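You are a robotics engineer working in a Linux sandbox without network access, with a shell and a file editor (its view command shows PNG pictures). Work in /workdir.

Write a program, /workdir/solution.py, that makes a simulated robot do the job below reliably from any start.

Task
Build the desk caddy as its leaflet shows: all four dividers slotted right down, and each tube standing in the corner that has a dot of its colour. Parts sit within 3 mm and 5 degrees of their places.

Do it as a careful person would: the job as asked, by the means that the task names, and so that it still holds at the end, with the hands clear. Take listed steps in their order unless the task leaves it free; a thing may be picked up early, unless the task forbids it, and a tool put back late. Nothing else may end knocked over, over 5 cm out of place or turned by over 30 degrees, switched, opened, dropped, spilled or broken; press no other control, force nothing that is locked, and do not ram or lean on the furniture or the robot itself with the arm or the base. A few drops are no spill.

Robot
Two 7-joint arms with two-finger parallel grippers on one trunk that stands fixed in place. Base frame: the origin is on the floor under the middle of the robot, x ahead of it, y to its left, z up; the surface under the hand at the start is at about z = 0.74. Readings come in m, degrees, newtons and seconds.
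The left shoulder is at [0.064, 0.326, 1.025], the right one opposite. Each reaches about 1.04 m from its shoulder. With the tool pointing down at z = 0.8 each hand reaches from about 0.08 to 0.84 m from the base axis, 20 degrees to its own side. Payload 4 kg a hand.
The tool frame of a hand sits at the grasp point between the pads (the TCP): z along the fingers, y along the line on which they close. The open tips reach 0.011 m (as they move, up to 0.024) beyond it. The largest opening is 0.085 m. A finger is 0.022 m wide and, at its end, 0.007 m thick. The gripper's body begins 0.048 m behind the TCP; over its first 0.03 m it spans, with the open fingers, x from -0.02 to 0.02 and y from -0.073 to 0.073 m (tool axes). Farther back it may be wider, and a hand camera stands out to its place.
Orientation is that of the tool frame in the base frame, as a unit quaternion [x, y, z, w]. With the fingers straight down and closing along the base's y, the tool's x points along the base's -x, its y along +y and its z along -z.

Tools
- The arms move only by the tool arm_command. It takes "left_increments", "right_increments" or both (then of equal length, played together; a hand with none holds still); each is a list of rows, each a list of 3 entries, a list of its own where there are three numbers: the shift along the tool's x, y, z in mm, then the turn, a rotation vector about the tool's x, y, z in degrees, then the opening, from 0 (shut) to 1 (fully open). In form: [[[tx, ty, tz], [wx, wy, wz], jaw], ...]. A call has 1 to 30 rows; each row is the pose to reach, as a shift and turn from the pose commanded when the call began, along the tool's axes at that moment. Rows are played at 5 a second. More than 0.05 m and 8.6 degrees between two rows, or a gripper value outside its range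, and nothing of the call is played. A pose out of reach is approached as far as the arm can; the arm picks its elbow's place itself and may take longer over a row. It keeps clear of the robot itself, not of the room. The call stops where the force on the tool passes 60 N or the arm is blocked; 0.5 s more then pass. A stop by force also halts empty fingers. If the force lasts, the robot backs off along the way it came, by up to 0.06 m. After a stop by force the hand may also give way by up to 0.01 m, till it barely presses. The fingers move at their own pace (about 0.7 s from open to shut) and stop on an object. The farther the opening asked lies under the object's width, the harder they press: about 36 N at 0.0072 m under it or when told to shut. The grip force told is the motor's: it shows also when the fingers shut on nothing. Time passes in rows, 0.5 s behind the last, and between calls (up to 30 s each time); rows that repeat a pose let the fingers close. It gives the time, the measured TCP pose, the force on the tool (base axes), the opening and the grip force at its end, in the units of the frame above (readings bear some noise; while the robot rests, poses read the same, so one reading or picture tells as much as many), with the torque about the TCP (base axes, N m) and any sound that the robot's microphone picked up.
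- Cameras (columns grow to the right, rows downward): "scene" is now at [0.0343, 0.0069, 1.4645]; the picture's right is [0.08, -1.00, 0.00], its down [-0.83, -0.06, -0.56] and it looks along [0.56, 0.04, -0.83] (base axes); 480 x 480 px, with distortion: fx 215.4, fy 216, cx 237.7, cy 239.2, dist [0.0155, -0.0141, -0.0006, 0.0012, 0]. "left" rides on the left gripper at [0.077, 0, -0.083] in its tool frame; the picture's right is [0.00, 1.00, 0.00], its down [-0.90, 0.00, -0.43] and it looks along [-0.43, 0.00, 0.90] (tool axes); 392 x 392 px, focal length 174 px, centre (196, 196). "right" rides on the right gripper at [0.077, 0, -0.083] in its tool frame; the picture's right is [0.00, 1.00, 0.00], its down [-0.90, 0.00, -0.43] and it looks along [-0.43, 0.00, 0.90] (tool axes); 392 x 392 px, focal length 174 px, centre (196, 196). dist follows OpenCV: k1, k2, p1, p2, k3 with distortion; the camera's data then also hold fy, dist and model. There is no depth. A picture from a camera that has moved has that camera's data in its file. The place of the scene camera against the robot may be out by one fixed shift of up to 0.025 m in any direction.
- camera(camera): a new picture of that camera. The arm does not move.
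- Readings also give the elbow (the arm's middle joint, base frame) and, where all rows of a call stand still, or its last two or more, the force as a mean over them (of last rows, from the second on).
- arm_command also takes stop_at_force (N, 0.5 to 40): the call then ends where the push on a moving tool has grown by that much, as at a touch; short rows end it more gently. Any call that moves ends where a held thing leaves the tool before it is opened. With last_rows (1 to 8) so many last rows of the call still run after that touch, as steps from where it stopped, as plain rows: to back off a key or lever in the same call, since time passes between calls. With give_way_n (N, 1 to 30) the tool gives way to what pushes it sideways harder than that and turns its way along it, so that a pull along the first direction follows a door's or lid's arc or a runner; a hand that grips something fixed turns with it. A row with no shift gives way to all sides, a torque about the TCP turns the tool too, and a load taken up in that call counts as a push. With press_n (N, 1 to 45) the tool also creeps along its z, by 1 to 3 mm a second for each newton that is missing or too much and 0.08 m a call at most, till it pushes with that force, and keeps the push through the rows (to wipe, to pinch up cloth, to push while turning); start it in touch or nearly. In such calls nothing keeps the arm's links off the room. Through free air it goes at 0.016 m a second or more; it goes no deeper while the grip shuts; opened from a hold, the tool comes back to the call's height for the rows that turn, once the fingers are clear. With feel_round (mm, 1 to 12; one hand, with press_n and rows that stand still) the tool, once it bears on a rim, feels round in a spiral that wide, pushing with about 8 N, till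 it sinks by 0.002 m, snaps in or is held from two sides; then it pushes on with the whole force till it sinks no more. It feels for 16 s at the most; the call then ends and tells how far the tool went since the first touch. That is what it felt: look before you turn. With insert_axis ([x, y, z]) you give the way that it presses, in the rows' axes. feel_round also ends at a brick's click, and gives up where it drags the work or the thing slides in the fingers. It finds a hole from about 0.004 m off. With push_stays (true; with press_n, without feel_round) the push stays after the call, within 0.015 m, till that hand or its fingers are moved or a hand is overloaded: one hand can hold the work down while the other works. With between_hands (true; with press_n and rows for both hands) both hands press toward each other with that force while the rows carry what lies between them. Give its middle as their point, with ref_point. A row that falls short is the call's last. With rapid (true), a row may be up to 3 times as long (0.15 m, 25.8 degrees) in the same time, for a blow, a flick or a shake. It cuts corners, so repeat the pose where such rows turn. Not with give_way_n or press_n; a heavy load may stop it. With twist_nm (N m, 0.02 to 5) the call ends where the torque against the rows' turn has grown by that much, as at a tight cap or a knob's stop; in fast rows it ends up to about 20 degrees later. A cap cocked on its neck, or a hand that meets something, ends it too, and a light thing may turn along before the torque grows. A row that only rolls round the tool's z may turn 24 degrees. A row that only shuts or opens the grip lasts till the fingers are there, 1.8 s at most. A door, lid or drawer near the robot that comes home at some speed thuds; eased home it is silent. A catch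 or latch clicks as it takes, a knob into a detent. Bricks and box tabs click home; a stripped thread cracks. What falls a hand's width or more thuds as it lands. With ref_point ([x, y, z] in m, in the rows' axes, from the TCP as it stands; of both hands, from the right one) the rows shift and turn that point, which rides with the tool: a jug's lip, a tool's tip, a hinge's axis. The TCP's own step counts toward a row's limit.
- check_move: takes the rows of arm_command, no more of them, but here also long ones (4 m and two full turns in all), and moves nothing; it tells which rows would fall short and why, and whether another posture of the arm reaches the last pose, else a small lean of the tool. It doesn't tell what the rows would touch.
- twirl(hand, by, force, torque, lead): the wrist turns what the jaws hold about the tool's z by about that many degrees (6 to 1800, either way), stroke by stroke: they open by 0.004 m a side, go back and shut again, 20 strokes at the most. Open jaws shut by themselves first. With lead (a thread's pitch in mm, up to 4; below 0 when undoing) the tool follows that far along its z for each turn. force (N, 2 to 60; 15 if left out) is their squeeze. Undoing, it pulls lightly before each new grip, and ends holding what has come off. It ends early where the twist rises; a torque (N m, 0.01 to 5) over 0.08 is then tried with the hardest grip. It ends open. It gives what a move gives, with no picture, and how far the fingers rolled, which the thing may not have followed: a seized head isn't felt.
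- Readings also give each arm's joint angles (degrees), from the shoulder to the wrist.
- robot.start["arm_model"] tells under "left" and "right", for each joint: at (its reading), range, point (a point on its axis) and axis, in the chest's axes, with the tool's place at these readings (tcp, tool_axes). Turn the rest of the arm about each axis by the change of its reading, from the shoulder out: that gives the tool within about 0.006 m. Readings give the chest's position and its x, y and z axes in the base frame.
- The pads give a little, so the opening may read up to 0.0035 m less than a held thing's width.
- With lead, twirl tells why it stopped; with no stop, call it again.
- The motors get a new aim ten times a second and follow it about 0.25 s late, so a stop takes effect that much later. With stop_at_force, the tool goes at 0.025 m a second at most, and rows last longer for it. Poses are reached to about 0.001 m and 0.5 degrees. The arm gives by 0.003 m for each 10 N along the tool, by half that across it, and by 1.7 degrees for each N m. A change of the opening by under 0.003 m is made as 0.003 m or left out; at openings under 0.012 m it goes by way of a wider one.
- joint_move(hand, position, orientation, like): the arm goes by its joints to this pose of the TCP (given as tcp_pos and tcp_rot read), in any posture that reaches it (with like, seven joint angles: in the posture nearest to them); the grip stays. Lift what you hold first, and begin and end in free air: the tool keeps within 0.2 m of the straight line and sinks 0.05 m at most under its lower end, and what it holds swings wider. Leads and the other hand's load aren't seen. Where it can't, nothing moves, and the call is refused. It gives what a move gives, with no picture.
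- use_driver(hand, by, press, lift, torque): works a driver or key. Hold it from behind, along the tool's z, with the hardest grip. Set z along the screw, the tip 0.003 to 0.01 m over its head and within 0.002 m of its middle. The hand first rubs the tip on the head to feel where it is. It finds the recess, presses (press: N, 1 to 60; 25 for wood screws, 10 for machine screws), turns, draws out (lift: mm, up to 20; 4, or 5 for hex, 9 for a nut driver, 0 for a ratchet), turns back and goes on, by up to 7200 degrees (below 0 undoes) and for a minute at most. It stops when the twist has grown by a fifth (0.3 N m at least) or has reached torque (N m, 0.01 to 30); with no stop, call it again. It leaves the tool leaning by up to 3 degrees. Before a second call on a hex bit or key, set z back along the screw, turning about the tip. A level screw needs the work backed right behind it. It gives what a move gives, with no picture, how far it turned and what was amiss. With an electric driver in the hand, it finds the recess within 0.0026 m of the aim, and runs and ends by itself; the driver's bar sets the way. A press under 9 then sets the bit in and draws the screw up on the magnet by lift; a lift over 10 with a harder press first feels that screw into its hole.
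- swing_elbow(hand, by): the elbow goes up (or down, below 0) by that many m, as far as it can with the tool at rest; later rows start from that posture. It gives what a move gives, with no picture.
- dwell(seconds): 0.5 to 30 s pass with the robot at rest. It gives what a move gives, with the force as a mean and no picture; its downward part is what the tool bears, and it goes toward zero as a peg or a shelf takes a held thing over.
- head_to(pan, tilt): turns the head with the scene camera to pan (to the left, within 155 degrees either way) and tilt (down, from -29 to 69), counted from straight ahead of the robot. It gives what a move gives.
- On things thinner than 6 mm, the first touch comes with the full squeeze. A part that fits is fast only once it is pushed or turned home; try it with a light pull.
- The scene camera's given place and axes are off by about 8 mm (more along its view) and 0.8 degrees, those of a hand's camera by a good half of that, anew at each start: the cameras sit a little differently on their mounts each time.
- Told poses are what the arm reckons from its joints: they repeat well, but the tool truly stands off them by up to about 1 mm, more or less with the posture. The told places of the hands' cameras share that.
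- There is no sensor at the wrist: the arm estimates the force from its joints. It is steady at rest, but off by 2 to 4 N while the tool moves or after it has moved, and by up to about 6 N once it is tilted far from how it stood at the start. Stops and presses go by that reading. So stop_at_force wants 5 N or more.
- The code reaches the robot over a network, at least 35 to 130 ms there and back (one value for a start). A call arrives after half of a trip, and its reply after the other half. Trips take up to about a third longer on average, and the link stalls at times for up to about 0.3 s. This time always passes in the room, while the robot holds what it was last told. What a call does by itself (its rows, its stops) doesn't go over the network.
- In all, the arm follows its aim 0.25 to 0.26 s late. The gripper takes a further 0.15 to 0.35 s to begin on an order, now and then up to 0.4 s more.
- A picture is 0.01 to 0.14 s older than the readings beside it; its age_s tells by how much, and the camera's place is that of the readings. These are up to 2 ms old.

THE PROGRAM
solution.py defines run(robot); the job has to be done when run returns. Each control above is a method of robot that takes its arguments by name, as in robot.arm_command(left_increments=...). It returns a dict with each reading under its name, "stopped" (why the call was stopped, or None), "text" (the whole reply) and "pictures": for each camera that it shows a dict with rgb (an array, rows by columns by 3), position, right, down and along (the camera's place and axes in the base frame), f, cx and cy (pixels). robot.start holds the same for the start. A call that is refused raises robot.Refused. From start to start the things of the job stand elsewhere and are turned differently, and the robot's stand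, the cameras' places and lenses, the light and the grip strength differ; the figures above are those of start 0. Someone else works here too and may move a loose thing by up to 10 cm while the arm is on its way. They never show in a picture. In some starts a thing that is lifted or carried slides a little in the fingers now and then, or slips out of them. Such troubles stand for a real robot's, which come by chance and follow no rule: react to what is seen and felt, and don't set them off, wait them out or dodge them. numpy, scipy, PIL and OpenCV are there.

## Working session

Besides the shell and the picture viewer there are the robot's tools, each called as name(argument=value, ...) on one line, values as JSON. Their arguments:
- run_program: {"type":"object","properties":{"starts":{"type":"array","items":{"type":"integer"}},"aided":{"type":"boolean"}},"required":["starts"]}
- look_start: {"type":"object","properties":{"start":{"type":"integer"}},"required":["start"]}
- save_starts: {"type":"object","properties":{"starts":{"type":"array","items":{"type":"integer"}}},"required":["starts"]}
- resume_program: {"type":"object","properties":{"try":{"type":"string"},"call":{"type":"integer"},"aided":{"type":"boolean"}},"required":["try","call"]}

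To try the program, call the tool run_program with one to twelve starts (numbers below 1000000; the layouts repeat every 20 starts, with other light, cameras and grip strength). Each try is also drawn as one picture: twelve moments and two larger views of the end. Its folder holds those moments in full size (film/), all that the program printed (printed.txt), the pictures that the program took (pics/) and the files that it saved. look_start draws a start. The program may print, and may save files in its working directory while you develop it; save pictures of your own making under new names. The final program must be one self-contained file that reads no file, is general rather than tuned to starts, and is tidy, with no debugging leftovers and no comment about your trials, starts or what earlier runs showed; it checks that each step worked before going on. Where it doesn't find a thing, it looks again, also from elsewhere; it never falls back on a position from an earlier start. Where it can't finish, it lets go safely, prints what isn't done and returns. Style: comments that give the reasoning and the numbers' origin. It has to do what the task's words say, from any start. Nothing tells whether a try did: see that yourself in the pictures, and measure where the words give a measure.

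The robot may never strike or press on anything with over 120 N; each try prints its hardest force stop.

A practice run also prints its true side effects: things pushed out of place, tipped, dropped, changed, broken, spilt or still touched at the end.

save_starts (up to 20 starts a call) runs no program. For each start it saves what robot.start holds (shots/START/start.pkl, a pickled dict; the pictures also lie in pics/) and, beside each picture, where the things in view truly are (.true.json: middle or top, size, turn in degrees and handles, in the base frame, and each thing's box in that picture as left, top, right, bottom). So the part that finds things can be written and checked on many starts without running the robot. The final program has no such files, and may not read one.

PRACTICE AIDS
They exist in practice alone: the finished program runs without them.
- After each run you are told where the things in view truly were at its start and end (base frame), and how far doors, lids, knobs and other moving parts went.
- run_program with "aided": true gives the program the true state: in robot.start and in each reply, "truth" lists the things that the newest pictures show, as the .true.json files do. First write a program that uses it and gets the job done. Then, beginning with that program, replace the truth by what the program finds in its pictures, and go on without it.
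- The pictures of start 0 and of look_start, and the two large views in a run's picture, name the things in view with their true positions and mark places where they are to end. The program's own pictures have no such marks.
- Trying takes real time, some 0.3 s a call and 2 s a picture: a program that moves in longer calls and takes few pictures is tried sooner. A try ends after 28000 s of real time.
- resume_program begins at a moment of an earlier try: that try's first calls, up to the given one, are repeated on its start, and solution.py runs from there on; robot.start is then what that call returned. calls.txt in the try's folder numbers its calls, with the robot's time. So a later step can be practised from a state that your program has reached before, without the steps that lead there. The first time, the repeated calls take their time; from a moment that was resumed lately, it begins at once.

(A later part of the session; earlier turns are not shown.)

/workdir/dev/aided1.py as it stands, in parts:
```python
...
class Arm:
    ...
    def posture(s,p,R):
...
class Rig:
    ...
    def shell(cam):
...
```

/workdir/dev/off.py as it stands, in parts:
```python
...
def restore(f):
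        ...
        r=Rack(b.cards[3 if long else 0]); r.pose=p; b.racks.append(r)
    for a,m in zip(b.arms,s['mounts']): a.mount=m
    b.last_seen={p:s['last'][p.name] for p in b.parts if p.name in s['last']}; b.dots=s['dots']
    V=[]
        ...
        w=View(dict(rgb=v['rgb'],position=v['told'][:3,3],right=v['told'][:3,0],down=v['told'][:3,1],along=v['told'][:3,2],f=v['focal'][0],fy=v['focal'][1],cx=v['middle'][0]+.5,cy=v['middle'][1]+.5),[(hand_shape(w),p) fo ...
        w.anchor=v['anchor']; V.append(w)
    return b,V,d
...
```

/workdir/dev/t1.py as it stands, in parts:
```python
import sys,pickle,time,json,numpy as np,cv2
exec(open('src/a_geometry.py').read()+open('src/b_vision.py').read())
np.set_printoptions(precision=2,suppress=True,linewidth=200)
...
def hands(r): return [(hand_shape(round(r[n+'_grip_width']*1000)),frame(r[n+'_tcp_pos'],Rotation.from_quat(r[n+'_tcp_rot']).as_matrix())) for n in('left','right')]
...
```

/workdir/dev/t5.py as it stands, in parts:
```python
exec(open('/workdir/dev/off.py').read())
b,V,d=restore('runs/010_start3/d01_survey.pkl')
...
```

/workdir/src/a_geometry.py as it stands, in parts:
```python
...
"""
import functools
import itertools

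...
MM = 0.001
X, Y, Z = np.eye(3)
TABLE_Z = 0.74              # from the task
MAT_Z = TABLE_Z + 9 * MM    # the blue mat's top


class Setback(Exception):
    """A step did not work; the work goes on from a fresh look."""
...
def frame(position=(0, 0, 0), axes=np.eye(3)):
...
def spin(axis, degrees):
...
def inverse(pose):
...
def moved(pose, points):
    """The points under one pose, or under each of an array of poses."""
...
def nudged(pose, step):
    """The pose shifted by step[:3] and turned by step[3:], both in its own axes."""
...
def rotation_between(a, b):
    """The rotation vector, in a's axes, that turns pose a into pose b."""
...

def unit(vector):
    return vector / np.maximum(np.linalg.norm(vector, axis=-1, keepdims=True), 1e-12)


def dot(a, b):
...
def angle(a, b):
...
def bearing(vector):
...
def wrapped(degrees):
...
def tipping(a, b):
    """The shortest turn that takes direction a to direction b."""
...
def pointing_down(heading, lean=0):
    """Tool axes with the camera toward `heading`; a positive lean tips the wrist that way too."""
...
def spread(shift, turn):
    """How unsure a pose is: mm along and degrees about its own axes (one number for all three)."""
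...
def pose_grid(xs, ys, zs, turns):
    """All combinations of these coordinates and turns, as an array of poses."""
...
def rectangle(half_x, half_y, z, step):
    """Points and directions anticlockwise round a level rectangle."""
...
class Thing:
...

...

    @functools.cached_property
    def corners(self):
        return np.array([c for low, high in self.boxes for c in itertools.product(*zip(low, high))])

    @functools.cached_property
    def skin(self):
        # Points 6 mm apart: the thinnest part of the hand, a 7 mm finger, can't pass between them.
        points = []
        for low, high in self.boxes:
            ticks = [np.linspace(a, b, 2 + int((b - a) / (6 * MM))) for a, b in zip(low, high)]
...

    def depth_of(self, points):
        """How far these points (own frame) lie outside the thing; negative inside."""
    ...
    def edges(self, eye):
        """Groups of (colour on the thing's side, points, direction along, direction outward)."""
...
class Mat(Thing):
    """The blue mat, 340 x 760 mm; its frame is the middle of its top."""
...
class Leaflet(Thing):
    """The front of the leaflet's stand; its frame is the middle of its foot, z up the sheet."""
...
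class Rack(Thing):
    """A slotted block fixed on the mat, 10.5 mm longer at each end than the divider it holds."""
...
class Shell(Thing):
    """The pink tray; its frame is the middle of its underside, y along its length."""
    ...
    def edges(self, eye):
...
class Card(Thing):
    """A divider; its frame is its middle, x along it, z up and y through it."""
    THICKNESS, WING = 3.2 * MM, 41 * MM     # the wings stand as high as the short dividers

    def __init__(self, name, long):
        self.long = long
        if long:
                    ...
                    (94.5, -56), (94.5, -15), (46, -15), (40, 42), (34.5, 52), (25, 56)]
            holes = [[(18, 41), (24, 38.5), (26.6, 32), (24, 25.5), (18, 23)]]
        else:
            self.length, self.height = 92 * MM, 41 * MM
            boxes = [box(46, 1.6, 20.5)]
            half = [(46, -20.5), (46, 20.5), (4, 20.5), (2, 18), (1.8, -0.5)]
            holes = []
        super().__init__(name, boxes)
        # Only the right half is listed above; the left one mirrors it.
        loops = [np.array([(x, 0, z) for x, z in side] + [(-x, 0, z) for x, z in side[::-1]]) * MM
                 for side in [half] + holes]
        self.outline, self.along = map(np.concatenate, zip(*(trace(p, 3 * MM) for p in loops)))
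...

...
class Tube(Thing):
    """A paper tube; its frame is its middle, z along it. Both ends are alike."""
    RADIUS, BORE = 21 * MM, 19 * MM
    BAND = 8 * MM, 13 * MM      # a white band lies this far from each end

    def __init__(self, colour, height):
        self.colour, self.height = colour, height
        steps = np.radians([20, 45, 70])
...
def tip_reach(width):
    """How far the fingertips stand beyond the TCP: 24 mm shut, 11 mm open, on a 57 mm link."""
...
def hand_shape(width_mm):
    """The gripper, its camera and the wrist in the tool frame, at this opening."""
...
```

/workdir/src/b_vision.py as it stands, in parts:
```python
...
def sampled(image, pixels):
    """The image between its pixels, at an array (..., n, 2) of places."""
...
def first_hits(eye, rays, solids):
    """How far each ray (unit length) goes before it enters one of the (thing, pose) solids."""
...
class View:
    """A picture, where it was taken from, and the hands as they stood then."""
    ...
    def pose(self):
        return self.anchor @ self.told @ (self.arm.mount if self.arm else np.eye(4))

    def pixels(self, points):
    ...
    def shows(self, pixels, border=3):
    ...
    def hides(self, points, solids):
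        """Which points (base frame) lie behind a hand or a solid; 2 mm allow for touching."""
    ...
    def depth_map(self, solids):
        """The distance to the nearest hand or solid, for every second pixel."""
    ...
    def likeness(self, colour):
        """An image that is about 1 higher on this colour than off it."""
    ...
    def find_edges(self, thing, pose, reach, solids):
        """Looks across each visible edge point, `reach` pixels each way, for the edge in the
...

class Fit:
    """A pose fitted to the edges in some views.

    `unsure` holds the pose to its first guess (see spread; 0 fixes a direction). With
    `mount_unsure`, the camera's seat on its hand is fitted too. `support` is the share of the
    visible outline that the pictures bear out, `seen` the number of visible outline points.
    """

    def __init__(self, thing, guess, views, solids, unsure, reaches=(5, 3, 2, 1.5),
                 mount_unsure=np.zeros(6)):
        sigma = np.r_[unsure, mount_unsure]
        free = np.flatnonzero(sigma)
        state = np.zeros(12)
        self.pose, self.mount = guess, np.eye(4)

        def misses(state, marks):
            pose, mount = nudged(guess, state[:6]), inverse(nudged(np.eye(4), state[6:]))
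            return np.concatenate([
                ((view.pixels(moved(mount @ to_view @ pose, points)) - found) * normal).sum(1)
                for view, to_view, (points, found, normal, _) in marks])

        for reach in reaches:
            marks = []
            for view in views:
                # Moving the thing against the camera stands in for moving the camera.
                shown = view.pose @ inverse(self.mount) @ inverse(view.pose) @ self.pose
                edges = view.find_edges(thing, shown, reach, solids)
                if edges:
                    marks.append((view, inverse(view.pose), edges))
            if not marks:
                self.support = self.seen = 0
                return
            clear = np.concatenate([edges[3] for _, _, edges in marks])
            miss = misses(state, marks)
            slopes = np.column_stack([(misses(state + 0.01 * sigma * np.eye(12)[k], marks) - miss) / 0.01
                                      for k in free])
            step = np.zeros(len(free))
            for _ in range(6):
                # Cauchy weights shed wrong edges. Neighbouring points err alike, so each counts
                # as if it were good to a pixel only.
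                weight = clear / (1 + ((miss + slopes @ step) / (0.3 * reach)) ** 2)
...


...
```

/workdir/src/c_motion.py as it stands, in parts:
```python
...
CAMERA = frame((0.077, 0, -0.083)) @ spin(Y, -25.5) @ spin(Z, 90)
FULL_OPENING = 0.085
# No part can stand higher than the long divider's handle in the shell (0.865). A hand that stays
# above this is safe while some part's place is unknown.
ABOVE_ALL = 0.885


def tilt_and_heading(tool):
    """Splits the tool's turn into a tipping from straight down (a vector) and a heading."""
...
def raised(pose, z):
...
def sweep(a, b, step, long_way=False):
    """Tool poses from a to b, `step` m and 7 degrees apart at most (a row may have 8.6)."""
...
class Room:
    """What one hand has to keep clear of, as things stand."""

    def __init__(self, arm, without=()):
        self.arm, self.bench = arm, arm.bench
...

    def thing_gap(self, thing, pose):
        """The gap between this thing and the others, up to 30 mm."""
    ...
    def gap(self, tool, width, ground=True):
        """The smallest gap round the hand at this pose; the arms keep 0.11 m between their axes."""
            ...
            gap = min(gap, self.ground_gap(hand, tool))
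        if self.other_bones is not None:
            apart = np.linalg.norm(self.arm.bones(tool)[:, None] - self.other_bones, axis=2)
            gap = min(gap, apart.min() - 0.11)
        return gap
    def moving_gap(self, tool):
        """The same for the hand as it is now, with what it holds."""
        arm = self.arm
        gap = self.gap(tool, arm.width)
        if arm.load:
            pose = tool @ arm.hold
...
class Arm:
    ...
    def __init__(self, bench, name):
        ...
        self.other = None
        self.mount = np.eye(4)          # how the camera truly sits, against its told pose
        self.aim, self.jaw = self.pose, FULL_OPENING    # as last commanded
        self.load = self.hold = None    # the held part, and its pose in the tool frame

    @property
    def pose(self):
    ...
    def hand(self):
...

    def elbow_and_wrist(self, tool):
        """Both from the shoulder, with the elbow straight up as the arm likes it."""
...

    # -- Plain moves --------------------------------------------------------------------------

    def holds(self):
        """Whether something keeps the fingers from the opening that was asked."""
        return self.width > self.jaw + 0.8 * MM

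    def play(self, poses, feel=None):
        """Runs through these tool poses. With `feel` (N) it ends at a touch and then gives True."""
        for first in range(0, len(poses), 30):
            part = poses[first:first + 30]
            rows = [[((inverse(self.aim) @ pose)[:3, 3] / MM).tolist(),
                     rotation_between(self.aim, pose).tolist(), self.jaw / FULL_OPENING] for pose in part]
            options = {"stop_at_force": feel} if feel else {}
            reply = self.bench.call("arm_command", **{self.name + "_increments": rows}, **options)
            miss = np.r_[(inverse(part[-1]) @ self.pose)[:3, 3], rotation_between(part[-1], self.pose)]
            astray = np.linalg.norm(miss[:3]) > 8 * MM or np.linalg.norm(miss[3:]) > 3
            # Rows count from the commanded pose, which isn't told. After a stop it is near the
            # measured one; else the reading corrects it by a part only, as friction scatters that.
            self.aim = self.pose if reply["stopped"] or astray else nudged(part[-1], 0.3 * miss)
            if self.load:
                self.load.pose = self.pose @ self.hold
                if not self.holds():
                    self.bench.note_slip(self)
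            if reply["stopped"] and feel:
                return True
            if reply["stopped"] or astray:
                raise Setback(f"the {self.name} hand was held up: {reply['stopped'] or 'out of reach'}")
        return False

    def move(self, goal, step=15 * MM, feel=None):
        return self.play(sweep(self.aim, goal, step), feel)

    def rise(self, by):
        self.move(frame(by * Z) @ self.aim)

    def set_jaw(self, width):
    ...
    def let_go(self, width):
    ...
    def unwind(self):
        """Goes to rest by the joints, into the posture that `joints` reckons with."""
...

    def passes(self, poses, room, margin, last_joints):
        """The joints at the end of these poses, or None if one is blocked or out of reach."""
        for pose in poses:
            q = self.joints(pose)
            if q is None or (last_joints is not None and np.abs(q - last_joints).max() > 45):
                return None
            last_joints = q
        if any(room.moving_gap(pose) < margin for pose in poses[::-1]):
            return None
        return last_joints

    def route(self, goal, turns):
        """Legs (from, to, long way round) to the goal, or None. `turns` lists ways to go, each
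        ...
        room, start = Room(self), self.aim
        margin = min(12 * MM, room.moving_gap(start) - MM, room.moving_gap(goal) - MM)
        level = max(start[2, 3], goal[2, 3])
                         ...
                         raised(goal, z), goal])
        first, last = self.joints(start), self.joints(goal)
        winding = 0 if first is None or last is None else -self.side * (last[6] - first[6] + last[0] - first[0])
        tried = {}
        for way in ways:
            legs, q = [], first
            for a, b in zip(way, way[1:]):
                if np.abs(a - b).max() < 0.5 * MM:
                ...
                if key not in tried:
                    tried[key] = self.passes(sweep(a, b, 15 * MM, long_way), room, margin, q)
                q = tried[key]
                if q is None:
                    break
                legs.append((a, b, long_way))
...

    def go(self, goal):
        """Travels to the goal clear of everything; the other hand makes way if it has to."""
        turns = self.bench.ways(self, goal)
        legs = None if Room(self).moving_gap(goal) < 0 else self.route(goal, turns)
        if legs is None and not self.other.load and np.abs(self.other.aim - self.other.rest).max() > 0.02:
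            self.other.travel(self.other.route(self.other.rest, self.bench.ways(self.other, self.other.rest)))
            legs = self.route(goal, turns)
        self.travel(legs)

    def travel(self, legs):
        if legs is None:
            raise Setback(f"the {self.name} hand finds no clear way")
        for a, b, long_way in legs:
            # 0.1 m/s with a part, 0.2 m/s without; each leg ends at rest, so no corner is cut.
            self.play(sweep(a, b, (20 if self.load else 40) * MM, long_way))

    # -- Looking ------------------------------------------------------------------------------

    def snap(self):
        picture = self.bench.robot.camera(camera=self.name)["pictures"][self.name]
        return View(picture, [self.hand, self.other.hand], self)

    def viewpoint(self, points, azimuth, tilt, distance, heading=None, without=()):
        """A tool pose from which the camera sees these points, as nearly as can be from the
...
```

View /tmp/a.png

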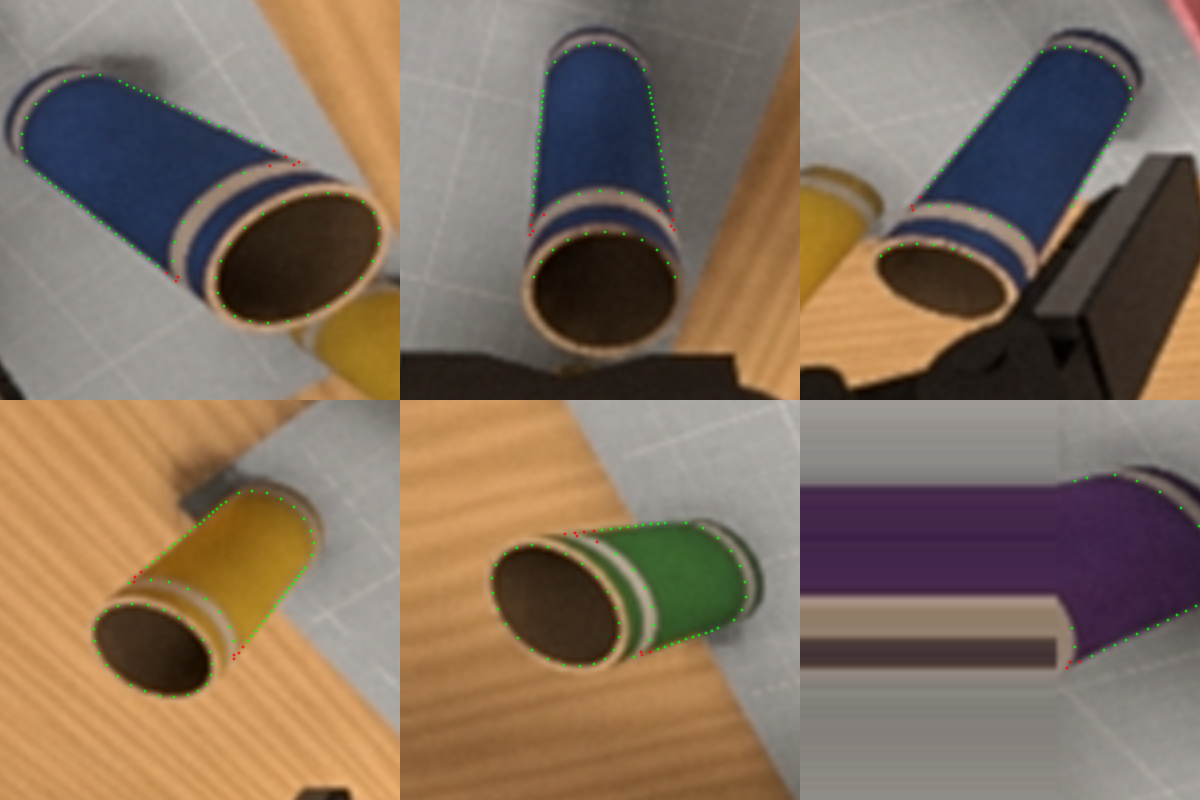

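```bash
cd /workdir; python3 - <<'E'
B='src/b_vision.py'
s=open(B).read()
s=s.replace('''        return self.anchor @ self.told @ (self.arm.mount if self.arm else np.eye(4))
''','''        return self.anchor @ (nudged(self.told, self.arm.mount) if self.arm else self.told)
''')
s=s[:s.index('class Fit:')]+'''class Fit:
    """A pose fitted to the edges in some views.

    `unsure` holds the pose to its first guess (see spread; 0 fixes a direction). The camera
    mounts of the arms in `calibrate` are fitted along with it. `support` is the share of the
    visible outline that the pictures bear out, `seen` the number of visible outline points.
    """
    MOUNT_UNSURE = spread(5, 0.6)   # from the task

    def __init__(self, thing, guess, views, solids, unsure, reaches=(5, 3, 2, 1.5), calibrate=()):
        sigma = np.concatenate([unsure] + [self.MOUNT_UNSURE for _ in calibrate])
        state = np.concatenate([np.zeros(6)] + [arm.mount for arm in calibrate])
        free = np.flatnonzero(sigma)
        self.pose, self.support, self.seen = guess, 0, 0

        def adopt(state):
            self.pose = nudged(guess, state[:6])
            for arm, mount in zip(calibrate, state[6:].reshape(-1, 6)):
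                arm.mount = mount.copy()

        def misses(state):
            adopt(state)
            return np.concatenate([dot(view.pixels(moved(inverse(view.pose) @ self.pose, points)) - found, normal)
                                   for view, (points, found, normal, _) in marks])

        for reach in reaches:
            marks = [(view, view.find_edges(thing, self.pose, reach, solids)) for view in views]
            marks = [(view, edges) for view, edges in marks if edges]
            if not marks:
                self.support = self.seen = 0
                return
            clear = np.concatenate([edges[3] for _, edges in marks])
            miss = misses(state)
            slopes = np.column_stack([(misses(state + 0.01 * change) - miss) / 0.01
                                      for change in np.diag(sigma)[free]])
            step = np.zeros(len(free))
            for _ in range(6):
                # Cauchy weights shed wrong edges. Neighbouring points err alike, so each counts
                # as if it were good to a pixel only.
                weight = clear / (1 + ((miss + slopes @ step) / (0.3 * reach)) ** 2)
                normal = slopes.T @ (weight[:, None] * slopes) + np.eye(len(free))
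                step = -np.linalg.solve(normal, slopes.T @ (weight * miss) + state[free] / sigma[free])
            state[free] += step * sigma[free]
            adopt(state)
            self.support, self.seen = np.mean(clear * (np.abs(miss + slopes @ step) < 1.2)), len(clear)

    @property
    def merit(self):
        """The support, marked down where little of the outline is in sight."""
        return self.support * self.seen / (self.seen + 8)


class Search:
    """Finds a thing roughly by trying many poses; a subclass scores them."""

    def __init__(self, views, solids):
        self.views = views
        self.depths = [view.depth_map(solids) for view in views]

    def sights(self, poses, points):
        """For each view: the points' pixels under each pose, and which of them are in sight."""
        for view, depth in zip(self.views, self.depths):
            local = moved(np.float32(inverse(view.pose) @ poses), np.float32(points))
            pixels = view.pixels(local)
            column, row = np.int32(np.clip(pixels, 0, view.size - 1)).transpose(2, 0, 1) // 2
            yield view, pixels, view.shows(pixels) & (np.linalg.norm(local, axis=2) < depth[row, column] + 4 * MM)

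    def scores(self, poses):
        raise NotImplementedError

    def polished(self, pose, unsure):
        """Climbs the score from this pose by shrinking random steps (base axes)."""
        random = np.random.default_rng(0)
        for scale in (1, 1, 0.7, 0.5, 0.35, 0.25):
            steps = random.normal(size=(120, 6)) * unsure * scale
            poses = np.tile(pose, (len(steps), 1, 1))
            poses[1:, :3, :3] = Rotation.from_rotvec(steps[1:, 3:], degrees=True).as_matrix() @ pose[:3, :3]
            poses[1:, :3, 3] += steps[1:, :3]
            scores = self.scores(poses)
            pose = poses[np.argmax(scores)]
        return pose, scores.max()

    def best(self, poses, unsure, count=1, apart=0.03):
        """The `count` best (pose, score) among these poses, polished and `apart` from each other."""
        scores = np.concatenate([self.scores(poses[k:k + 20000]) for k in range(0, len(poses), 20000)])
        found = []
        while len(found) < count and scores.max() > -np.inf:
            pose = np.float64(poses[np.argmax(scores)])
            scores[np.linalg.norm(poses[:, :3, 3] - pose[:3, 3], axis=1) < apart] = -np.inf
            found.append(self.polished(pose, unsure))
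        return sorted(found, key=lambda entry: -entry[1])


class ColourSearch(Search):
    """Scores a pose by how well the probes, (points, colour, weight) each, land on their colours."""

    def __init__(self, probes, views, solids):
        super().__init__(views, solids)
        self.probes = probes

    def scores(self, poses):
        total = 0
        for points, colour, weight in self.probes:
            # Half a view of nothing is counted in, so that a pose that is hardly in sight can't win.
            gained, counted = 0, 0.5
            for view, pixels, visible in self.sights(poses, points):
                gained += (sampled(view.likeness(colour), pixels) * visible).mean(1)
                counted += visible.mean(1)
            total += weight * gained / counted
        return total / sum(max(weight, 0) for _, _, weight in self.probes)


class LineSearch(Search):
    """Scores a divider's pose by the straight edges that no known thing accounts for.

    Colour alone won't do, as the shell's floor, the racks and the table all look like card.
    """

    def __init__(self, card, views, solids):
        super().__init__(views, solids)
        self.card = card
        every = len(card.outline) // 24
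        self.points, self.along = card.outline[::every], card.along[::every]
        self.lines = [self.new_lines(view, solids) for view in views]
        self.trees = [cKDTree(self.edgels(*self.strung(lines, 1.5)[:2])) for lines in self.lines]

    @staticmethod
    def edgels(pixels, along):
        """Place and direction as one point, in which 6 degrees count as much as a pixel."""
        x, y = np.moveaxis(unit(along), -1, 0)
        return np.concatenate([pixels, 5 * np.stack([x * x - y * y, 2 * x * y], -1)], -1)

    @staticmethod
    def strung(lines, step):
        """Points about `step` apart on lines (pairs of ends), their direction and their line's number."""
        spans = lines[:, 1] - lines[:, 0]
        counts = np.int32(np.linalg.norm(spans, axis=1) / step) + 1
        owner = np.repeat(np.arange(len(lines)), counts)
        share = (np.arange(len(owner)) - (np.cumsum(counts) - counts)[owner] + 0.5) / counts[owner]
        return lines[owner, 0] + share[:, None] * spans[owner], unit(spans)[owner], owner

    def new_lines(self, view, solids):
        # Card differs from the mat most in blue, and from its own shadow most in red.
        detector = cv2.createLineSegmentDetector()
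        found = [detector.detect(np.uint8(view.rgb[..., channel]))[0] for channel in (0, 2)]
        lines = np.concatenate([np.zeros((0, 1, 4))] + [f for f in found if f is not None]).reshape(-1, 2, 2)
        lines = lines[np.linalg.norm(lines[:, 1] - lines[:, 0], axis=1) > 9]
        pixels, along, owner = self.strung(lines, 3)
        aside = 2 * along[:, ::-1] * (1, -1)
        on_card = np.maximum(*(sampled(view.likeness("card"), pixels + s * aside) for s in (-1, 1))) > 0.5

        known = np.concatenate([moved(pose, thing.ridges) for thing, pose in solids])
        points, direction, _ = self.strung(known, 2 * MM)
        visible = ~view.hides(points, solids)
        a, b = (view.pixels(moved(inverse(view.pose), (points + step * direction)[visible])) for step in (0, MM))
        unexplained = cKDTree(self.edgels(a, b - a)).query(self.edgels(pixels, along))[0] > 2.2
        on_hand = first_hits(view.pose[:3, 3], view.rays(pixels), view.hands[:1]) < np.inf
        good = np.bincount(owner, on_card & unexplained & ~on_hand, len(lines))
        return lines[good > 0.5 * np.bincount(owner, minlength=len(lines))]

    def closeness(self, poses, points, along):
        """How near these points come to new lines of their direction: 0 to 1 for each pose."""
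        gained, counted = 0, 0.7
        for tree, (_, pixels, visible), (_, ahead, _) in zip(
                self.trees, self.sights(poses, points), self.sights(poses, points + along * MM)):
            distance = tree.query(self.edgels(pixels, ahead - pixels), distance_upper_bound=5)[0]
            gained += (np.clip(1 - distance / 5, 0, 1) * visible).mean(1)
            counted += visible.mean(1)
        return gained / counted

    def scores(self, poses):
        return self.closeness(poses, self.points, self.along)

    def spans(self, count=14):
        """The best-attested new edges in space, as (pose with x along the edge, length)."""
        ends = [np.zeros((0, 2, 3))]
        for (view, lines), (second, others) in itertools.permutations(zip(self.views, self.lines), 2):
            # A line in one view is cut with the plane that a line in another view spans.
            rays, bounds = (v.rays(ends_of.reshape(-1, 2)).reshape(-1, 2, 3)
                            for v, ends_of in ((view, lines), (second, others)))
            normals = unit(np.cross(bounds[:, 0], bounds[:, 1]))
            eye, base = view.pose[:3, 3], (second.pose - view.pose)[:3, 3]
            reach = (normals @ base)[:, None, None] / (np.einsum("nk,mek->nme", normals, rays) + 1e-9)
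            cut = eye + reach[..., None] * rays
            toward, middle = unit(cut.mean(2) - eye - base), unit(bounds.sum(1))
            keep = ((cut[..., 2] > TABLE_Z - 5 * MM) & (cut[..., 2] < ABOVE_ALL + 0.08) & (reach > 0)).all(2)
            keep &= np.einsum("nmk,nk->nm", toward, middle) > dot(bounds[:, 0], middle)[:, None]
            ends.append(cut[keep & (np.abs(normals @ unit(base)) > 0.25)[:, None]])
        ends = np.concatenate(ends)
        lengths = np.linalg.norm(ends[:, 1] - ends[:, 0], axis=1)
        fitting = (lengths > 18 * MM) & (lengths < self.card.length + 8 * MM)
        ends, lengths = ends[fitting], lengths[fitting]
        if not len(ends):
            return []
        # A stretch of the x axis from -1 to 1 stands for each edge; the matrix scales it to size.
        stretches = np.tile(np.eye(4), (len(ends), 1, 1))
        stretches[:, :3, 0], stretches[:, :3, 3] = (ends[:, 1] - ends[:, 0]) / 2, ends.mean(1)
        merits = self.closeness(stretches, np.linspace(-X, X, 7), 30 * X) ** 3 * np.sqrt(lengths)
        spans = []
        while len(spans) < count and merits.max() > 0:
            k = np.argmax(merits)
            pose = frame(ends[k].mean(0)) @ tipping(X, ends[k, 1] - ends[k, 0])
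            spans.append((pose, lengths[k]))
            local = np.abs(moved(inverse(pose), ends))
            merits[(local[..., 1:] < 4 * MM).all((1, 2)) & (local[..., 0].min(1) < lengths[k])] = 0
        return spans

    def guesses(self):
        """Each straight side of the card laid on each such edge, slid along it and turned about it."""
        turns = np.array([spin(Z, half) @ spin(X, degrees) for half in (0, 180)
                          for degrees in range(0, 360, 8 if self.card.long else 12)])
        poses = []
        for (span, length), (a, b) in itertools.product(self.spans(), self.card.sides):
            play = (np.linalg.norm(b - a) - length) / 2
            if play > -6 * MM:
                to_side = inverse(frame((a + b) / 2) @ tipping(X, b - a))
                poses += [span @ frame(slide * X) @ turns @ to_side
                          for slide in np.linspace(-play, play, 2 + int(abs(play) / (4 * MM)))]
        poses = np.concatenate(poses + [np.zeros((0, 4, 4))])
        return poses[moved(poses, self.card.corners)[..., 2].min(1) > TABLE_Z - 10 * MM]
'''
open(B,'w').write(s)

A='src/a_geometry.py'
s=open(A).read()
s=s.replace('''    @functools.cached_property
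    def skin(self):
        # Points 6 mm''','''    @functools.cached_property
    def ridges(self):
        """The boxes' edges, as pairs of ends."""
        return np.array([(a, b) for corners in self.corners.reshape(-1, 8, 3)
                         for a, b in itertools.combinations(corners, 2) if (a != b).sum() == 1])

    @functools.cached_property
    def skin(self):
        # Points 6 mm''')
s=s.replace('''            holes = [[(18, 41), (24, 38.5), (26.6, 32), (24, 25.5), (18, 23)]]
''','''            holes = [[(18, 41), (24, 38.5), (26.6, 32), (24, 25.5), (18, 23)]]
            sides = [((-94.5, -56), (94.5, -56)), half[6:8], half[7:9], half[8:10]]
''')
s=s.replace('''            holes = []
        super().__init__(name, boxes)
''','''            holes = []
            sides = [((-46, -20.5), (46, -20.5)), half[:2]]
        super().__init__(name, boxes)
        self.sides = np.insert(np.array(sides), 1, 0, axis=2) * MM  # straight ones, none alike
''')
open(A,'w').write(s)
E
python3 - <<'E'
C='/workdir/src/c_motion.py'
s=open(C).read()
def sub(a,b):
    global s
    assert s.count(a)==1,a; s=s.replace(a,b)
sub('''        self.mount = np.eye(4)          # how the camera truly sits, against its told pose
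''','''        self.mount = np.zeros(6)        # how the camera truly sits: a step from its told pose
''')
sub('''        self.load = self.hold = None    # the held part, and its pose in the tool frame
''','''        self.load = self.hold = None    # the held part, and its pose in the tool frame
        self.grip = None                # the way in which it was taken
''')
sub('''        gap = self.gap(tool, arm.width)
''','''        gap = self.gap(tool, max(arm.width, arm.jaw))
''')
a=s.index('    def elbow_and_wrist'); b=s.index('    # -- Plain moves')
s=s[:a]+'''    def elbow_and_wrist(self, tools):
        """Both from the shoulder, with the elbow straight up as the arm likes it."""
        wrist = tools[..., :3, 3] - self.HAND * tools[..., :3, 2] - self.shoulder
        span = np.linalg.norm(wrist, axis=-1, keepdims=True)
        ahead = wrist / span
        foot = np.minimum((self.UPPER ** 2 - self.FORE ** 2 + span ** 2) / (2 * span), self.UPPER - MM)
        return foot * ahead + np.sqrt(self.UPPER ** 2 - foot ** 2) * unit(Z - ahead * ahead[..., 2:]), wrist

    def bones(self, tool):
        """Points along the forearm and the wrist."""
        elbow, wrist = self.shoulder + self.elbow_and_wrist(tool)
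        return np.r_[np.linspace(elbow, wrist, 8), np.linspace(wrist, tool[:3, 3] - 0.16 * tool[:3, 2], 4)]

    def joints(self, tools):
        """The seven joint angles for a pose, or for each of an array of poses."""
        def signed(a, b, axis):
            return np.degrees(np.arctan2(dot(np.cross(a, b), axis), dot(a, b)))

        upper, wrist = self.elbow_and_wrist(tools)
        fore, fingers = unit(wrist - upper), tools[..., :3, 2]
        elbow_axis, wrist_axis = unit(np.cross(upper, fore)), unit(np.cross(fore, fingers))
        return np.stack([-self.side * bearing(wrist), signed(Z, upper, elbow_axis), np.zeros(wrist.shape[:-1]),
                         angle(upper, fore), self.side * signed(elbow_axis, wrist_axis, fore),
                         angle(fore, fingers), self.side * signed(wrist_axis, -tools[..., :3, 1], fingers)], -1)

    def strain(self, tools):
        """How awkward poses are: 0 in the middle of the joints' ranges, infinite out of reach."""
        # Well inside the ranges of the arm model, and clear of the straight elbow and the straight
        # wrist, where other joints would have to spin.
        low, high = np.array([(24, -130, 14, -152), (138, 130, 108, 152)])
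        q = self.joints(tools)[..., 3:]
        spare = np.minimum(q - low, high - q)
        return np.where(spare.min(-1) > 0, (np.clip(1 - spare / 20, 0, 1) ** 2).sum(-1), np.inf)

'''+s[b:]
a=s.index('    def holds(self)'); b=s.index('    def move(self')
s=s[:a]+'''    def holds(self):
        """Whether something keeps the fingers apart; empty, they read within 0.6 mm of their aim."""
        return self.width > self.jaw + 1.3 * MM

    def play(self, poses, feel=None):
        """Runs through these tool poses. With `feel` (N) it ends at a touch and then gives True."""
        for first in range(0, len(poses), 30):
            part = poses[first:first + 30]
            rows = [[((inverse(self.aim) @ pose)[:3, 3] / MM).tolist(),
                     rotation_between(self.aim, pose).tolist(), self.jaw / FULL_OPENING] for pose in part]
            options = {"stop_at_force": feel} if feel else {}
            stopped = self.bench.call("arm_command", **{self.name + "_increments": rows}, **options)["stopped"]
            miss = step_between(part[-1], self.pose)
            astray = not within(miss, 8, 3)
            # Rows count from the commanded pose, which isn't told. After a stop it is near the
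            # measured one; else the reading corrects it by a part only, as friction scatters that.
            self.aim = self.pose if stopped or astray else nudged(part[-1], 0.3 * miss)
            self.tangled |= astray and not stopped
            if stopped and self.load:
                self.bench.call("dwell", seconds=0.5)   # emptied fingers need a moment to shut
            self.bench.check_loads()
            if stopped and feel:
                return True
            if stopped or astray:
                raise Setback(f"the {self.name} hand was held up: {stopped or 'out of reach'}")
        return False

'''+s[b:]
sub('''        self.grip = None                # the way in which it was taken
''','''        self.grip = None                # the way in which it was taken
        self.tangled = False            # whether its posture kept it from a pose that should be in reach
''')
sub('''    def rise(self, by):
        self.move(frame(by * Z) @ self.aim)
''','''    def shift(self, by, step=15 * MM, feel=None):
        return self.move(frame(by) @ self.aim, step, feel)

    def settle(self, goal):
        """Moves to the goal, then takes out what friction leaves (up to a millimetre)."""
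        self.move(goal, 4 * MM)
        for _ in range(3):
            miss = step_between(self.pose, goal)
            if np.linalg.norm((goal - self.pose)[:2, 3]) < 0.35 * MM:
                break
            self.move(nudged(self.aim, 0.8 * miss))

    def clear_off(self):
        """Rises straight up, the way it came, until it has the usual room all round."""
        room = Room(self)
        for rise in np.arange(0, 0.2, 0.01):
            if room.moving_gap(frame(rise * Z) @ self.aim) > MARGIN:
                break
        if rise:
            self.shift(rise * Z)
''')
sub('''        self.aim = self.pose

    # -- Moves round things''','''        self.aim, self.tangled = self.pose, False

    # -- Moves round things''')
sub('''    def passes(self, poses, room, margin, last_joints):
        """The joints at the end of these poses, or None if one is blocked or out of reach."""
        for pose in poses:
            q = self.joints(pose)
            if q is None or (last_joints is not None and np.abs(q - last_joints).max() > 45):
                return None
            last_joints = q
        if any(room.moving_gap(pose) < margin for pose in poses[::-1]):
            return None
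        return last_joints
''','''    def passes(self, poses, room, margin):
        """Whether all these poses are in reach, one after the other, and clear."""
        poses = np.array(poses)
        if np.isinf(self.strain(poses[2:])).any() or np.abs(np.diff(self.joints(poses), axis=0)).max() > 45:
            return False
        return all(room.moving_gap(pose) > margin for pose in poses[:0:-1])
''')
sub("margin = min(12 * MM, room","margin = min(MARGIN, room")
sub('''        first, last = self.joints(start), self.joints(goal)
        winding = 0 if first is None or last is None else -self.side * (last[6] - first[6] + last[0] - first[0])
''','''        winding = -self.side * (self.joints(goal) - self.joints(start))[[0, 6]].sum()
''')
sub("            legs, q = [], first\n","            legs = []\n")
sub('''                    tried[key] = self.passes(sweep(a, b, 15 * MM, long_way), room, margin, q)
                q = tried[key]
                if q is None:
''','''                    tried[key] = self.passes([a] + sweep(a, b, 15 * MM, long_way), room, margin)
                if not tried[key]:
''')
a=s.index('    def go(self'); b=s.index('    def travel(')
s=s[:a]+'''    def go(self, goal):
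        """Travels to the goal clear of everything; the other hand makes way if it has to."""
        self.ask_room([goal])
        turns = self.bench.ways(self, goal)
        legs = self.route(goal, turns)
        if legs is None and self.other.make_way():
            legs = self.route(goal, turns)
        self.travel(legs)

    def ask_room(self, poses):
        """Sends the other hand off if it stands within 15 mm of where this one is going."""
        room = Room(self, [thing for thing, _ in self.bench.solids()])
        if min(room.gap(pose, max(self.width, self.jaw), ground=False) for pose in poses) < 15 * MM:
            self.other.make_way()

    def make_way(self):
        if self.load or within(step_between(self.aim, self.rest), 20, 10):
            return False
        self.travel(self.route(self.rest, self.bench.ways(self, self.rest)))
        return True

'''+s[b:]
sub('''    def snap(self):
        picture''','''    def snap(self):
        # The hand still creeps by up to a millimetre when a move's call returns.
        self.bench.call("dwell", seconds=0.5)
        self.bench.check_loads()
        picture''')
a=s.index('    def viewpoint(')
s=s[:a]+'''    def viewpoint(self, points, azimuth, tilt, distance, room, heading=None):
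        """A tool pose from which the camera sees these points, as nearly as can be from the
        `azimuth` side, `tilt` from straight above and at this distance; None if there is none."""
        target = points.mean(0)
        wished = (spin(Z, azimuth) @ spin(Y, tilt))[:3, 2]
        now = tilt_and_heading(self.aim)[1]
        # The fingers fill the picture's lower part, so the target is put above its middle.
        right, down, far = np.array(list(itertools.product((-0.4, 0, 0.4), (-0.45, -0.2, 0.05), (1, 1.2, 1.5)))).T
        tools, costs = [], []
        for facing, lean in itertools.product(range(0, 360, 15), range(-50, 51, 10)):
            axes = pointing_down(facing, lean)
            turning = abs(wrapped(facing - now)) / 120 if heading is None else abs(wrapped(facing - heading)) / 25
            rays = unit(np.c_[right, down, np.ones(len(far))]) @ (axes @ CAMERA)[:3, :3].T
            poses = np.tile(axes, (len(far), 1, 1))
            poses[:, :3, 3] = target - distance * far[:, None] * rays - (axes @ CAMERA)[:3, 3]
            tools.append(poses)
            costs.append(np.linalg.norm(rays + wished, axis=1) / 0.25 + 5 * (far - 1) + abs(lean) / 50 + turning
                         + 1.5 * np.hypot(right, down + 0.2))
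        tools, costs = np.concatenate(tools), np.concatenate(costs)
        easy = self.strain(tools) < 0.7
        for tool in tools[easy][np.argsort(costs[easy])[:1500]]:
            camera = tool @ CAMERA
            local = moved(inverse(camera), points)
            hits = first_hits(camera[:3, 3], unit(points - camera[:3, 3]), room.hands + [(hand_shape(85), tool)])
            # The picture spans 1.13 to each side for each 1 ahead.
            seen = (np.abs(local[:, :2]).max(1) < 1.05 * local[:, 2]) & (hits > np.linalg.norm(local, axis=1))
            if seen.mean() >= 0.75 and room.gap(tool, FULL_OPENING) > 22 * MM:
                return tool
        return None

    def look(self, points, azimuth, tilt, distance, heading=None, room=None):
        """Goes to such a viewpoint and gives the picture, in a list that is empty if it can't."""
        room = room or Room(self, () if self.other.load else (self.other,))
        tool = self.viewpoint(points, azimuth, tilt, distance, room, heading)
        if tool is None:
            return []
        if Room(self).gap(self.aim, FULL_OPENING) > 5 * MM:
            self.jaw = FULL_OPENING
        self.go(tool)
        return [self.snap()]
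'''
a=s.index('    def __init__(self, arm, without=()):'); b=s.index('    def thing_gap')
s=s[:a]+'''    def __init__(self, arm, without=(), foreseen=()):
        """`foreseen` lists (opening, tool pose, held part's pose) that the other hand will take."""
        self.arm, self.bench, other = arm, arm.bench, arm.other
        solids = self.bench.solids(arm.load, *without)
        self.hands = [] if other in without else [other.hand]
        for width, tool, load in foreseen:
            self.hands.append((hand_shape(round(width / MM)), tool))
            solids.append(load)
        self.bones = np.concatenate([np.zeros((0, 3))] + [other.bones(tool) for _, tool in self.hands])
        self.points = np.concatenate([np.zeros((0, 3))] + [moved(pose, thing.skin)
                                                           for thing, pose in solids + self.hands])

'''+s[b:]
sub('''        if self.other_bones is not None:
            apart = np.linalg.norm(self.arm.bones(tool)[:, None] - self.other_bones, axis=2)
''','''        if self.hands:
            apart = np.linalg.norm(self.arm.bones(tool)[:, None] - self.bones, axis=2)
''')
sub('''ABOVE_ALL = 0.885
''','''ABOVE_ALL = 0.885
MARGIN = 11 * MM    # kept on the way: a few mm for the fits' errors, and more for a slide in the fingers
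''')
open(C,'w').write(s)
A='/workdir/src/a_geometry.py'
s=open(A).read()
sub('''def unit(vector):''','''def step_between(a, b):
    """The step that nudges pose a to pose b."""
    return np.r_[(inverse(a) @ b)[:3, 3], rotation_between(a, b)]


def within(step, mm, degrees):
    return np.linalg.norm(step[:3]) < mm * MM and np.linalg.norm(step[3:]) < degrees


def unit(vector):''')
open(A,'w').write(s)
E
```

```text
(no output)
```

```bash
cd /workdir; cat > src/d_bench.py <<'E'


# ---------------------------------------------------------------------------------------------
# The bench: what is where, and how it is found.

# A right fit has a merit of 0.7 to 0.95, a wrong one up to about 0.4.
SURE, DOUBTFUL = 0.55, 0.25


class Bench:
    def __init__(self, robot):
        self.robot, self.readings = robot, robot.start
        self.arms = Arm(self, "left"), Arm(self, "right")
        self.arms[0].other, self.arms[1].other = self.arms[::-1]
        self.mat, self.leaflet, self.shell = Mat(), Leaflet(), Shell()
        self.racks = []
        self.cards = [Card(f"short divider {n}", False) for n in (1, 2, 3)] + [Card("long divider", True)]
        self.tubes = [Tube("yellow", 110 * MM), Tube("blue", 110 * MM),
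                      Tube("purple", 80 * MM), Tube("green", 80 * MM)]
        self.parts = self.cards + self.tubes    # in the leaflet's order
        self.dots = {}                          # colour -> corner of the shell (signs of x and y)
        self.missing = {}                       # part -> where it was last, if anywhere
        self.seated = {}                        # part -> its place, in the shell's frame

    def call(self, control, **arguments):
        try:
            self.readings = getattr(self.robot, control)(**arguments)
        except self.robot.Refused as refusal:
            raise Setback(f"{control} was refused: {refusal}")
        return self.readings

    def solids(self, *without):
        things = [self.leaflet, self.shell, *self.racks, *self.parts]
        return [(thing, thing.pose) for thing in things if thing.pose is not None and thing not in without]

    def surface(self, points):
        """The height of the mat or the table under these points."""
        on_mat = (np.abs(moved(inverse(self.mat.pose), points)[:, :2]) < self.mat.boxes[0, 1, :2]).all(1)
        return np.where(on_mat, MAT_Z, TABLE_Z)

    def ground(self, points):
        """The height that a hand must stay above: that surface, or more while a part is missing."""
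        return TALLEST if self.missing else self.surface(points)

    def clutter(self, *without):
        """A tree that tells how far a point (x, y) is from the nearest thing."""
        return cKDTree(np.concatenate([moved(pose, thing.skin)[:, :2] for thing, pose in self.solids(*without)]))

    def mat_points(self, step):
        xs, ys = (np.linspace(-half, half, 1 + round(2 * half / step)) for half in (0.12, 0.32))
        return moved(self.mat.pose, pose_grid(xs, ys, [0], [np.eye(4)])[:, :3, 3])

    def ways(self, arm, goal):
        """Ways to the goal for Arm.route. A part is carried over bare mat as far as it can be,
        since a fall onto other things could upset them."""
        start, end = arm.aim[:2, 3], goal[:2, 3]
        if not arm.load or np.linalg.norm(end - start) < 0.03:
            return [([], 0), ([(start + end) / 2 - 0.12 * X[:2]], 0.3)]
        clutter = self.clutter(arm.load)
        part = goal @ arm.hold
        at = (inverse(self.shell.pose) @ part)[:2, 3]
        doors = [[]]
        if (np.abs(at) < Shell.HALF).all():
            # Points just outside the four walls, level with the goal along each wall.
            extent = np.abs((moved(part, arm.load.corners) - part[:3, 3]) @ self.shell.pose[:3, :2]).max(0)
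            doors += [[end + self.shell.pose[:2, k] * (sign * (Shell.HALF[k] + extent[k] + 0.02) - at[k])]
                      for k in (0, 1) for sign in (-1, 1)]
        ways = []
        for middle, door in itertools.product([[]] + [[point[:2]] for point in self.mat_points(0.07)], doors):
            line = [start, *middle, *door, end]
            cost = 0.06 * (len(line) - 2)
            for a, b in zip(line, line[1:]):
                near = clutter.query(np.linspace(a, b, 12) + (part[:2, 3] - end))[0]
                cost += np.linalg.norm(b - a) * (1 + 4 * np.clip(1.5 - near / 0.04, 0, 1).mean())
            ways.append((middle + door, cost))
        return ways

    # -- Keeping track of the parts -----------------------------------------------------------

    def holder(self, part):
        return next((arm for arm in self.arms if arm.load is part), None)

    def found(self, part, pose):
        part.pose = pose
        self.missing.pop(part, None)
        arm = self.holder(part)
        if arm:
            arm.hold = inverse(arm.pose) @ pose

    def lose(self, part):
        if part.pose is not None:
            self.missing[part], part.pose = part.place.copy(), None
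        self.seated.pop(part, None)

    def check_loads(self):
        """Brings held parts along with their hands, and notices when one is gone."""
        for arm in self.arms:
            part = arm.load
            if part and part.pose is not None:
                part.pose = arm.pose @ arm.hold
            if part and not arm.holds():
                arm.load = None
                self.lose(part)
                raise Setback(f"the {part.name} slipped from the {arm.name} hand")

    def refit(self, part, views, unsure, others=()):
        """Fits a known part to new views; if that is poor, from the `others` guesses too."""
        solids = self.solids(part)
        best = Fit(part, part.pose, views, solids, unsure)
        if best.merit < 0.75:
            fits = [Fit(part, guess, views, solids, unsure) for guess in others]
            best = max([best] + fits, key=lambda fit: fit.merit - 0.05 * (fit is not best))
        return best

    def right_way_up(self, part, fit, views):
        """Only its notch tells a short divider from the same one upside down."""
        if part not in self.cards[:3]:
            return fit
        flipped = Fit(part, fit.pose @ spin(X, 180), views, self.solids(part), spread(1, 1), (2, 1.5))
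        return flipped if flipped.merit > fit.merit + 0.015 else fit

    def track_shell(self, views):
        """Follows the shell, with what is in it, if it was moved. Gives whether it was."""
        solids = self.solids(self.shell, *self.seated)
        unsure = spread((5, 5, 0), (0, 0, 3))
        fit = Fit(self.shell, self.shell.pose, views, self.solids(self.shell), unsure)
        if fit.seen > 40 and fit.merit < SURE:
            near = np.arange(-0.12, 0.121, 0.012)
            poses = self.shell.pose @ pose_grid(near, near, [0], [spin(Z, yaw) for yaw in range(-60, 61, 10)])
            guess, _ = ColourSearch(self.shell.probes, views, solids).best(poses, spread((6, 6, 0), (0, 0, 5)))[0]
            fit = Fit(self.shell, guess, views, solids, unsure, (9, 6, 4, 2.5, 1.5))
            if fit.merit < SURE:
                raise Setback("the shell isn't where it was")
        if fit.seen <= 40 or within(step_between(self.shell.pose, fit.pose), 3.5, 2):
            return False
        change = fit.pose @ inverse(self.shell.pose)
        for thing in [self.shell, *self.seated]:
            thing.pose = change @ thing.pose
        return True

    def anchor(self, views):
        """Corrects each view by the shell in it. What is then fitted is right against the shell,
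        whatever the arms and their cameras are off by."""
        for view in views:
            fit = Fit(self.shell, self.shell.pose, [view], self.solids(self.shell), spread(1.5, 0.5))
            view.anchor = self.shell.pose @ inverse(fit.pose) @ view.anchor

    # -- The first look round -----------------------------------------------------------------

    def survey(self):
        self.racks, self.missing = [], {part: None for part in self.parts}
        for part in self.parts:
            part.pose = None
        for arm in self.arms:
            arm.unwind()
        self.find_mat_and_leaflet(self.find_shell_roughly())

        close, wide = [], []
        for arm in self.arms:
            close += self.calibrate(arm)
            area = moved(self.mat.pose, rectangle(0.12, 0.14, 0.03, 0.1)[0] + 0.25 * arm.side * Y)
            for azimuth, tilt in ((-100 * arm.side, 30), (180, 35), (110 * arm.side, 30)):
                wide += arm.look(area, azimuth, tilt, 0.3)
            arm.make_way()
        # Seen from both sides and from afar, a turned shell is told from a rolled camera.
        self.shell.pose = Fit(self.shell, self.shell.pose, close + wide, [], spread((3, 3, 0), (0, 0, 2)),
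                              (3, 2, 1.5, 1.5), self.arms).pose
        self.read_dots(close)
        views = close[::3] + wide
        self.find_mat_and_leaflet(views)
        for tube in self.tubes:
            fit = self.search_tube(tube, views)
            if fit.merit > SURE:
                self.found(tube, fit.pose)
            else:
                self.missing[tube] = fit.pose[:3, 3]
        self.find_racks(views)

    def find_shell_roughly(self):
        """Finds the shell in the scene camera's picture, turning the head if need be."""
        poses = pose_grid(np.arange(0.25, 0.85, 0.012), np.arange(-0.5, 0.5, 0.012), [MAT_Z],
                          [spin(Z, yaw) for yaw in range(-90, 90, 12)])
        for pan in (0, 25, -25):
            self.call("head_to", pan=pan, tilt=50)
            views = [View(self.robot.camera(camera="scene")["pictures"]["scene"], [arm.hand for arm in self.arms])]
            pose, score = ColourSearch(self.shell.probes, views, []).best(poses, spread((6, 6, 0), (0, 0, 5)))[0]
            if score > 0.42:
                self.shell.pose = pose
                return views + [arm.snap() for arm in self.arms]
        raise Setback("the shell is nowhere to be seen")

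    def find_mat_and_leaflet(self, views):
        """Searches widely round the shell at first, and refines on later calls."""
        turns = [spin(Z, yaw) for yaw in range(-30, 31, 4)]
        ys = np.arange(-0.3, 0.3, 0.012)
        for thing, xs, z, slope in ((self.mat, np.arange(-0.15, 0.15, 0.012), MAT_Z, np.eye(4)),
                                    (self.leaflet, np.arange(0.1, 0.36, 0.008), TABLE_Z, Leaflet.SLOPE)):
            if thing.pose is None:
                poses = pose_grid(self.shell.place[0] + xs, self.shell.place[1] + ys, [z], turns @ slope)
            else:
                near = np.arange(-0.04, 0.041, 0.008)
                poses = pose_grid(thing.place[0] + near, thing.place[1] + 3 * near, [z], turns @ slope)
            thing.pose = ColourSearch(thing.probes, views, []).best(poses, spread((5, 5, 0), (0, 0, 1.5)))[0][0]

    def calibrate(self, arm):
        """Finds how the camera sits on its hand, some 5 mm and half a degree from where it is
        told, from pictures of the shell's rim taken with the hand turned and leaning all ways."""
        for attempt in range(3):
            rim = moved(self.shell.pose, rectangle(*Shell.HALF, Shell.RIM, 0.05)[0])
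            out = bearing(self.shell.place - arm.shoulder) + 20 * attempt
            views, arm.mount = [], np.zeros(6)
            for turn, azimuth, tilt in ((-120, -120, 25), (-60, 130, 20), (0, 0, 0), (0, 180, 30),
                                        (60, -130, 20), (120, 120, 25)):
                views += arm.look(rim, out + azimuth, tilt, 0.21, out + turn)
            if len(views) < 4:
                continue
            search = ColourSearch(self.shell.probes, views, [])
            guess, _ = search.polished(self.shell.pose, spread((20, 20, 0), (0, 0, 4)))
            fit = Fit(self.shell, guess, views, [], spread((10, 10, 0), (0, 0, 3)), (9, 7, 5, 3, 2, 1.5, 1.5), [arm])
            self.shell.pose = fit.pose
            if fit.merit > 0.7:
                return views
        raise Setback(f"the {arm.name} camera doesn't make out the shell")

    def read_dots(self, views):
        """Gives each tube the corner whose dot is most like it, no corner twice."""
        corners = list(itertools.product((1, -1), repeat=2))
        likeness = np.zeros((4, 4))
        for view, (k, corner) in itertools.product(views, enumerate(corners)):
            ring = Tube.ring(np.arange(0, 360, 45), Shell.FLOOR + MM, 6 * MM) + (*(Shell.CORNER * corner), 0)
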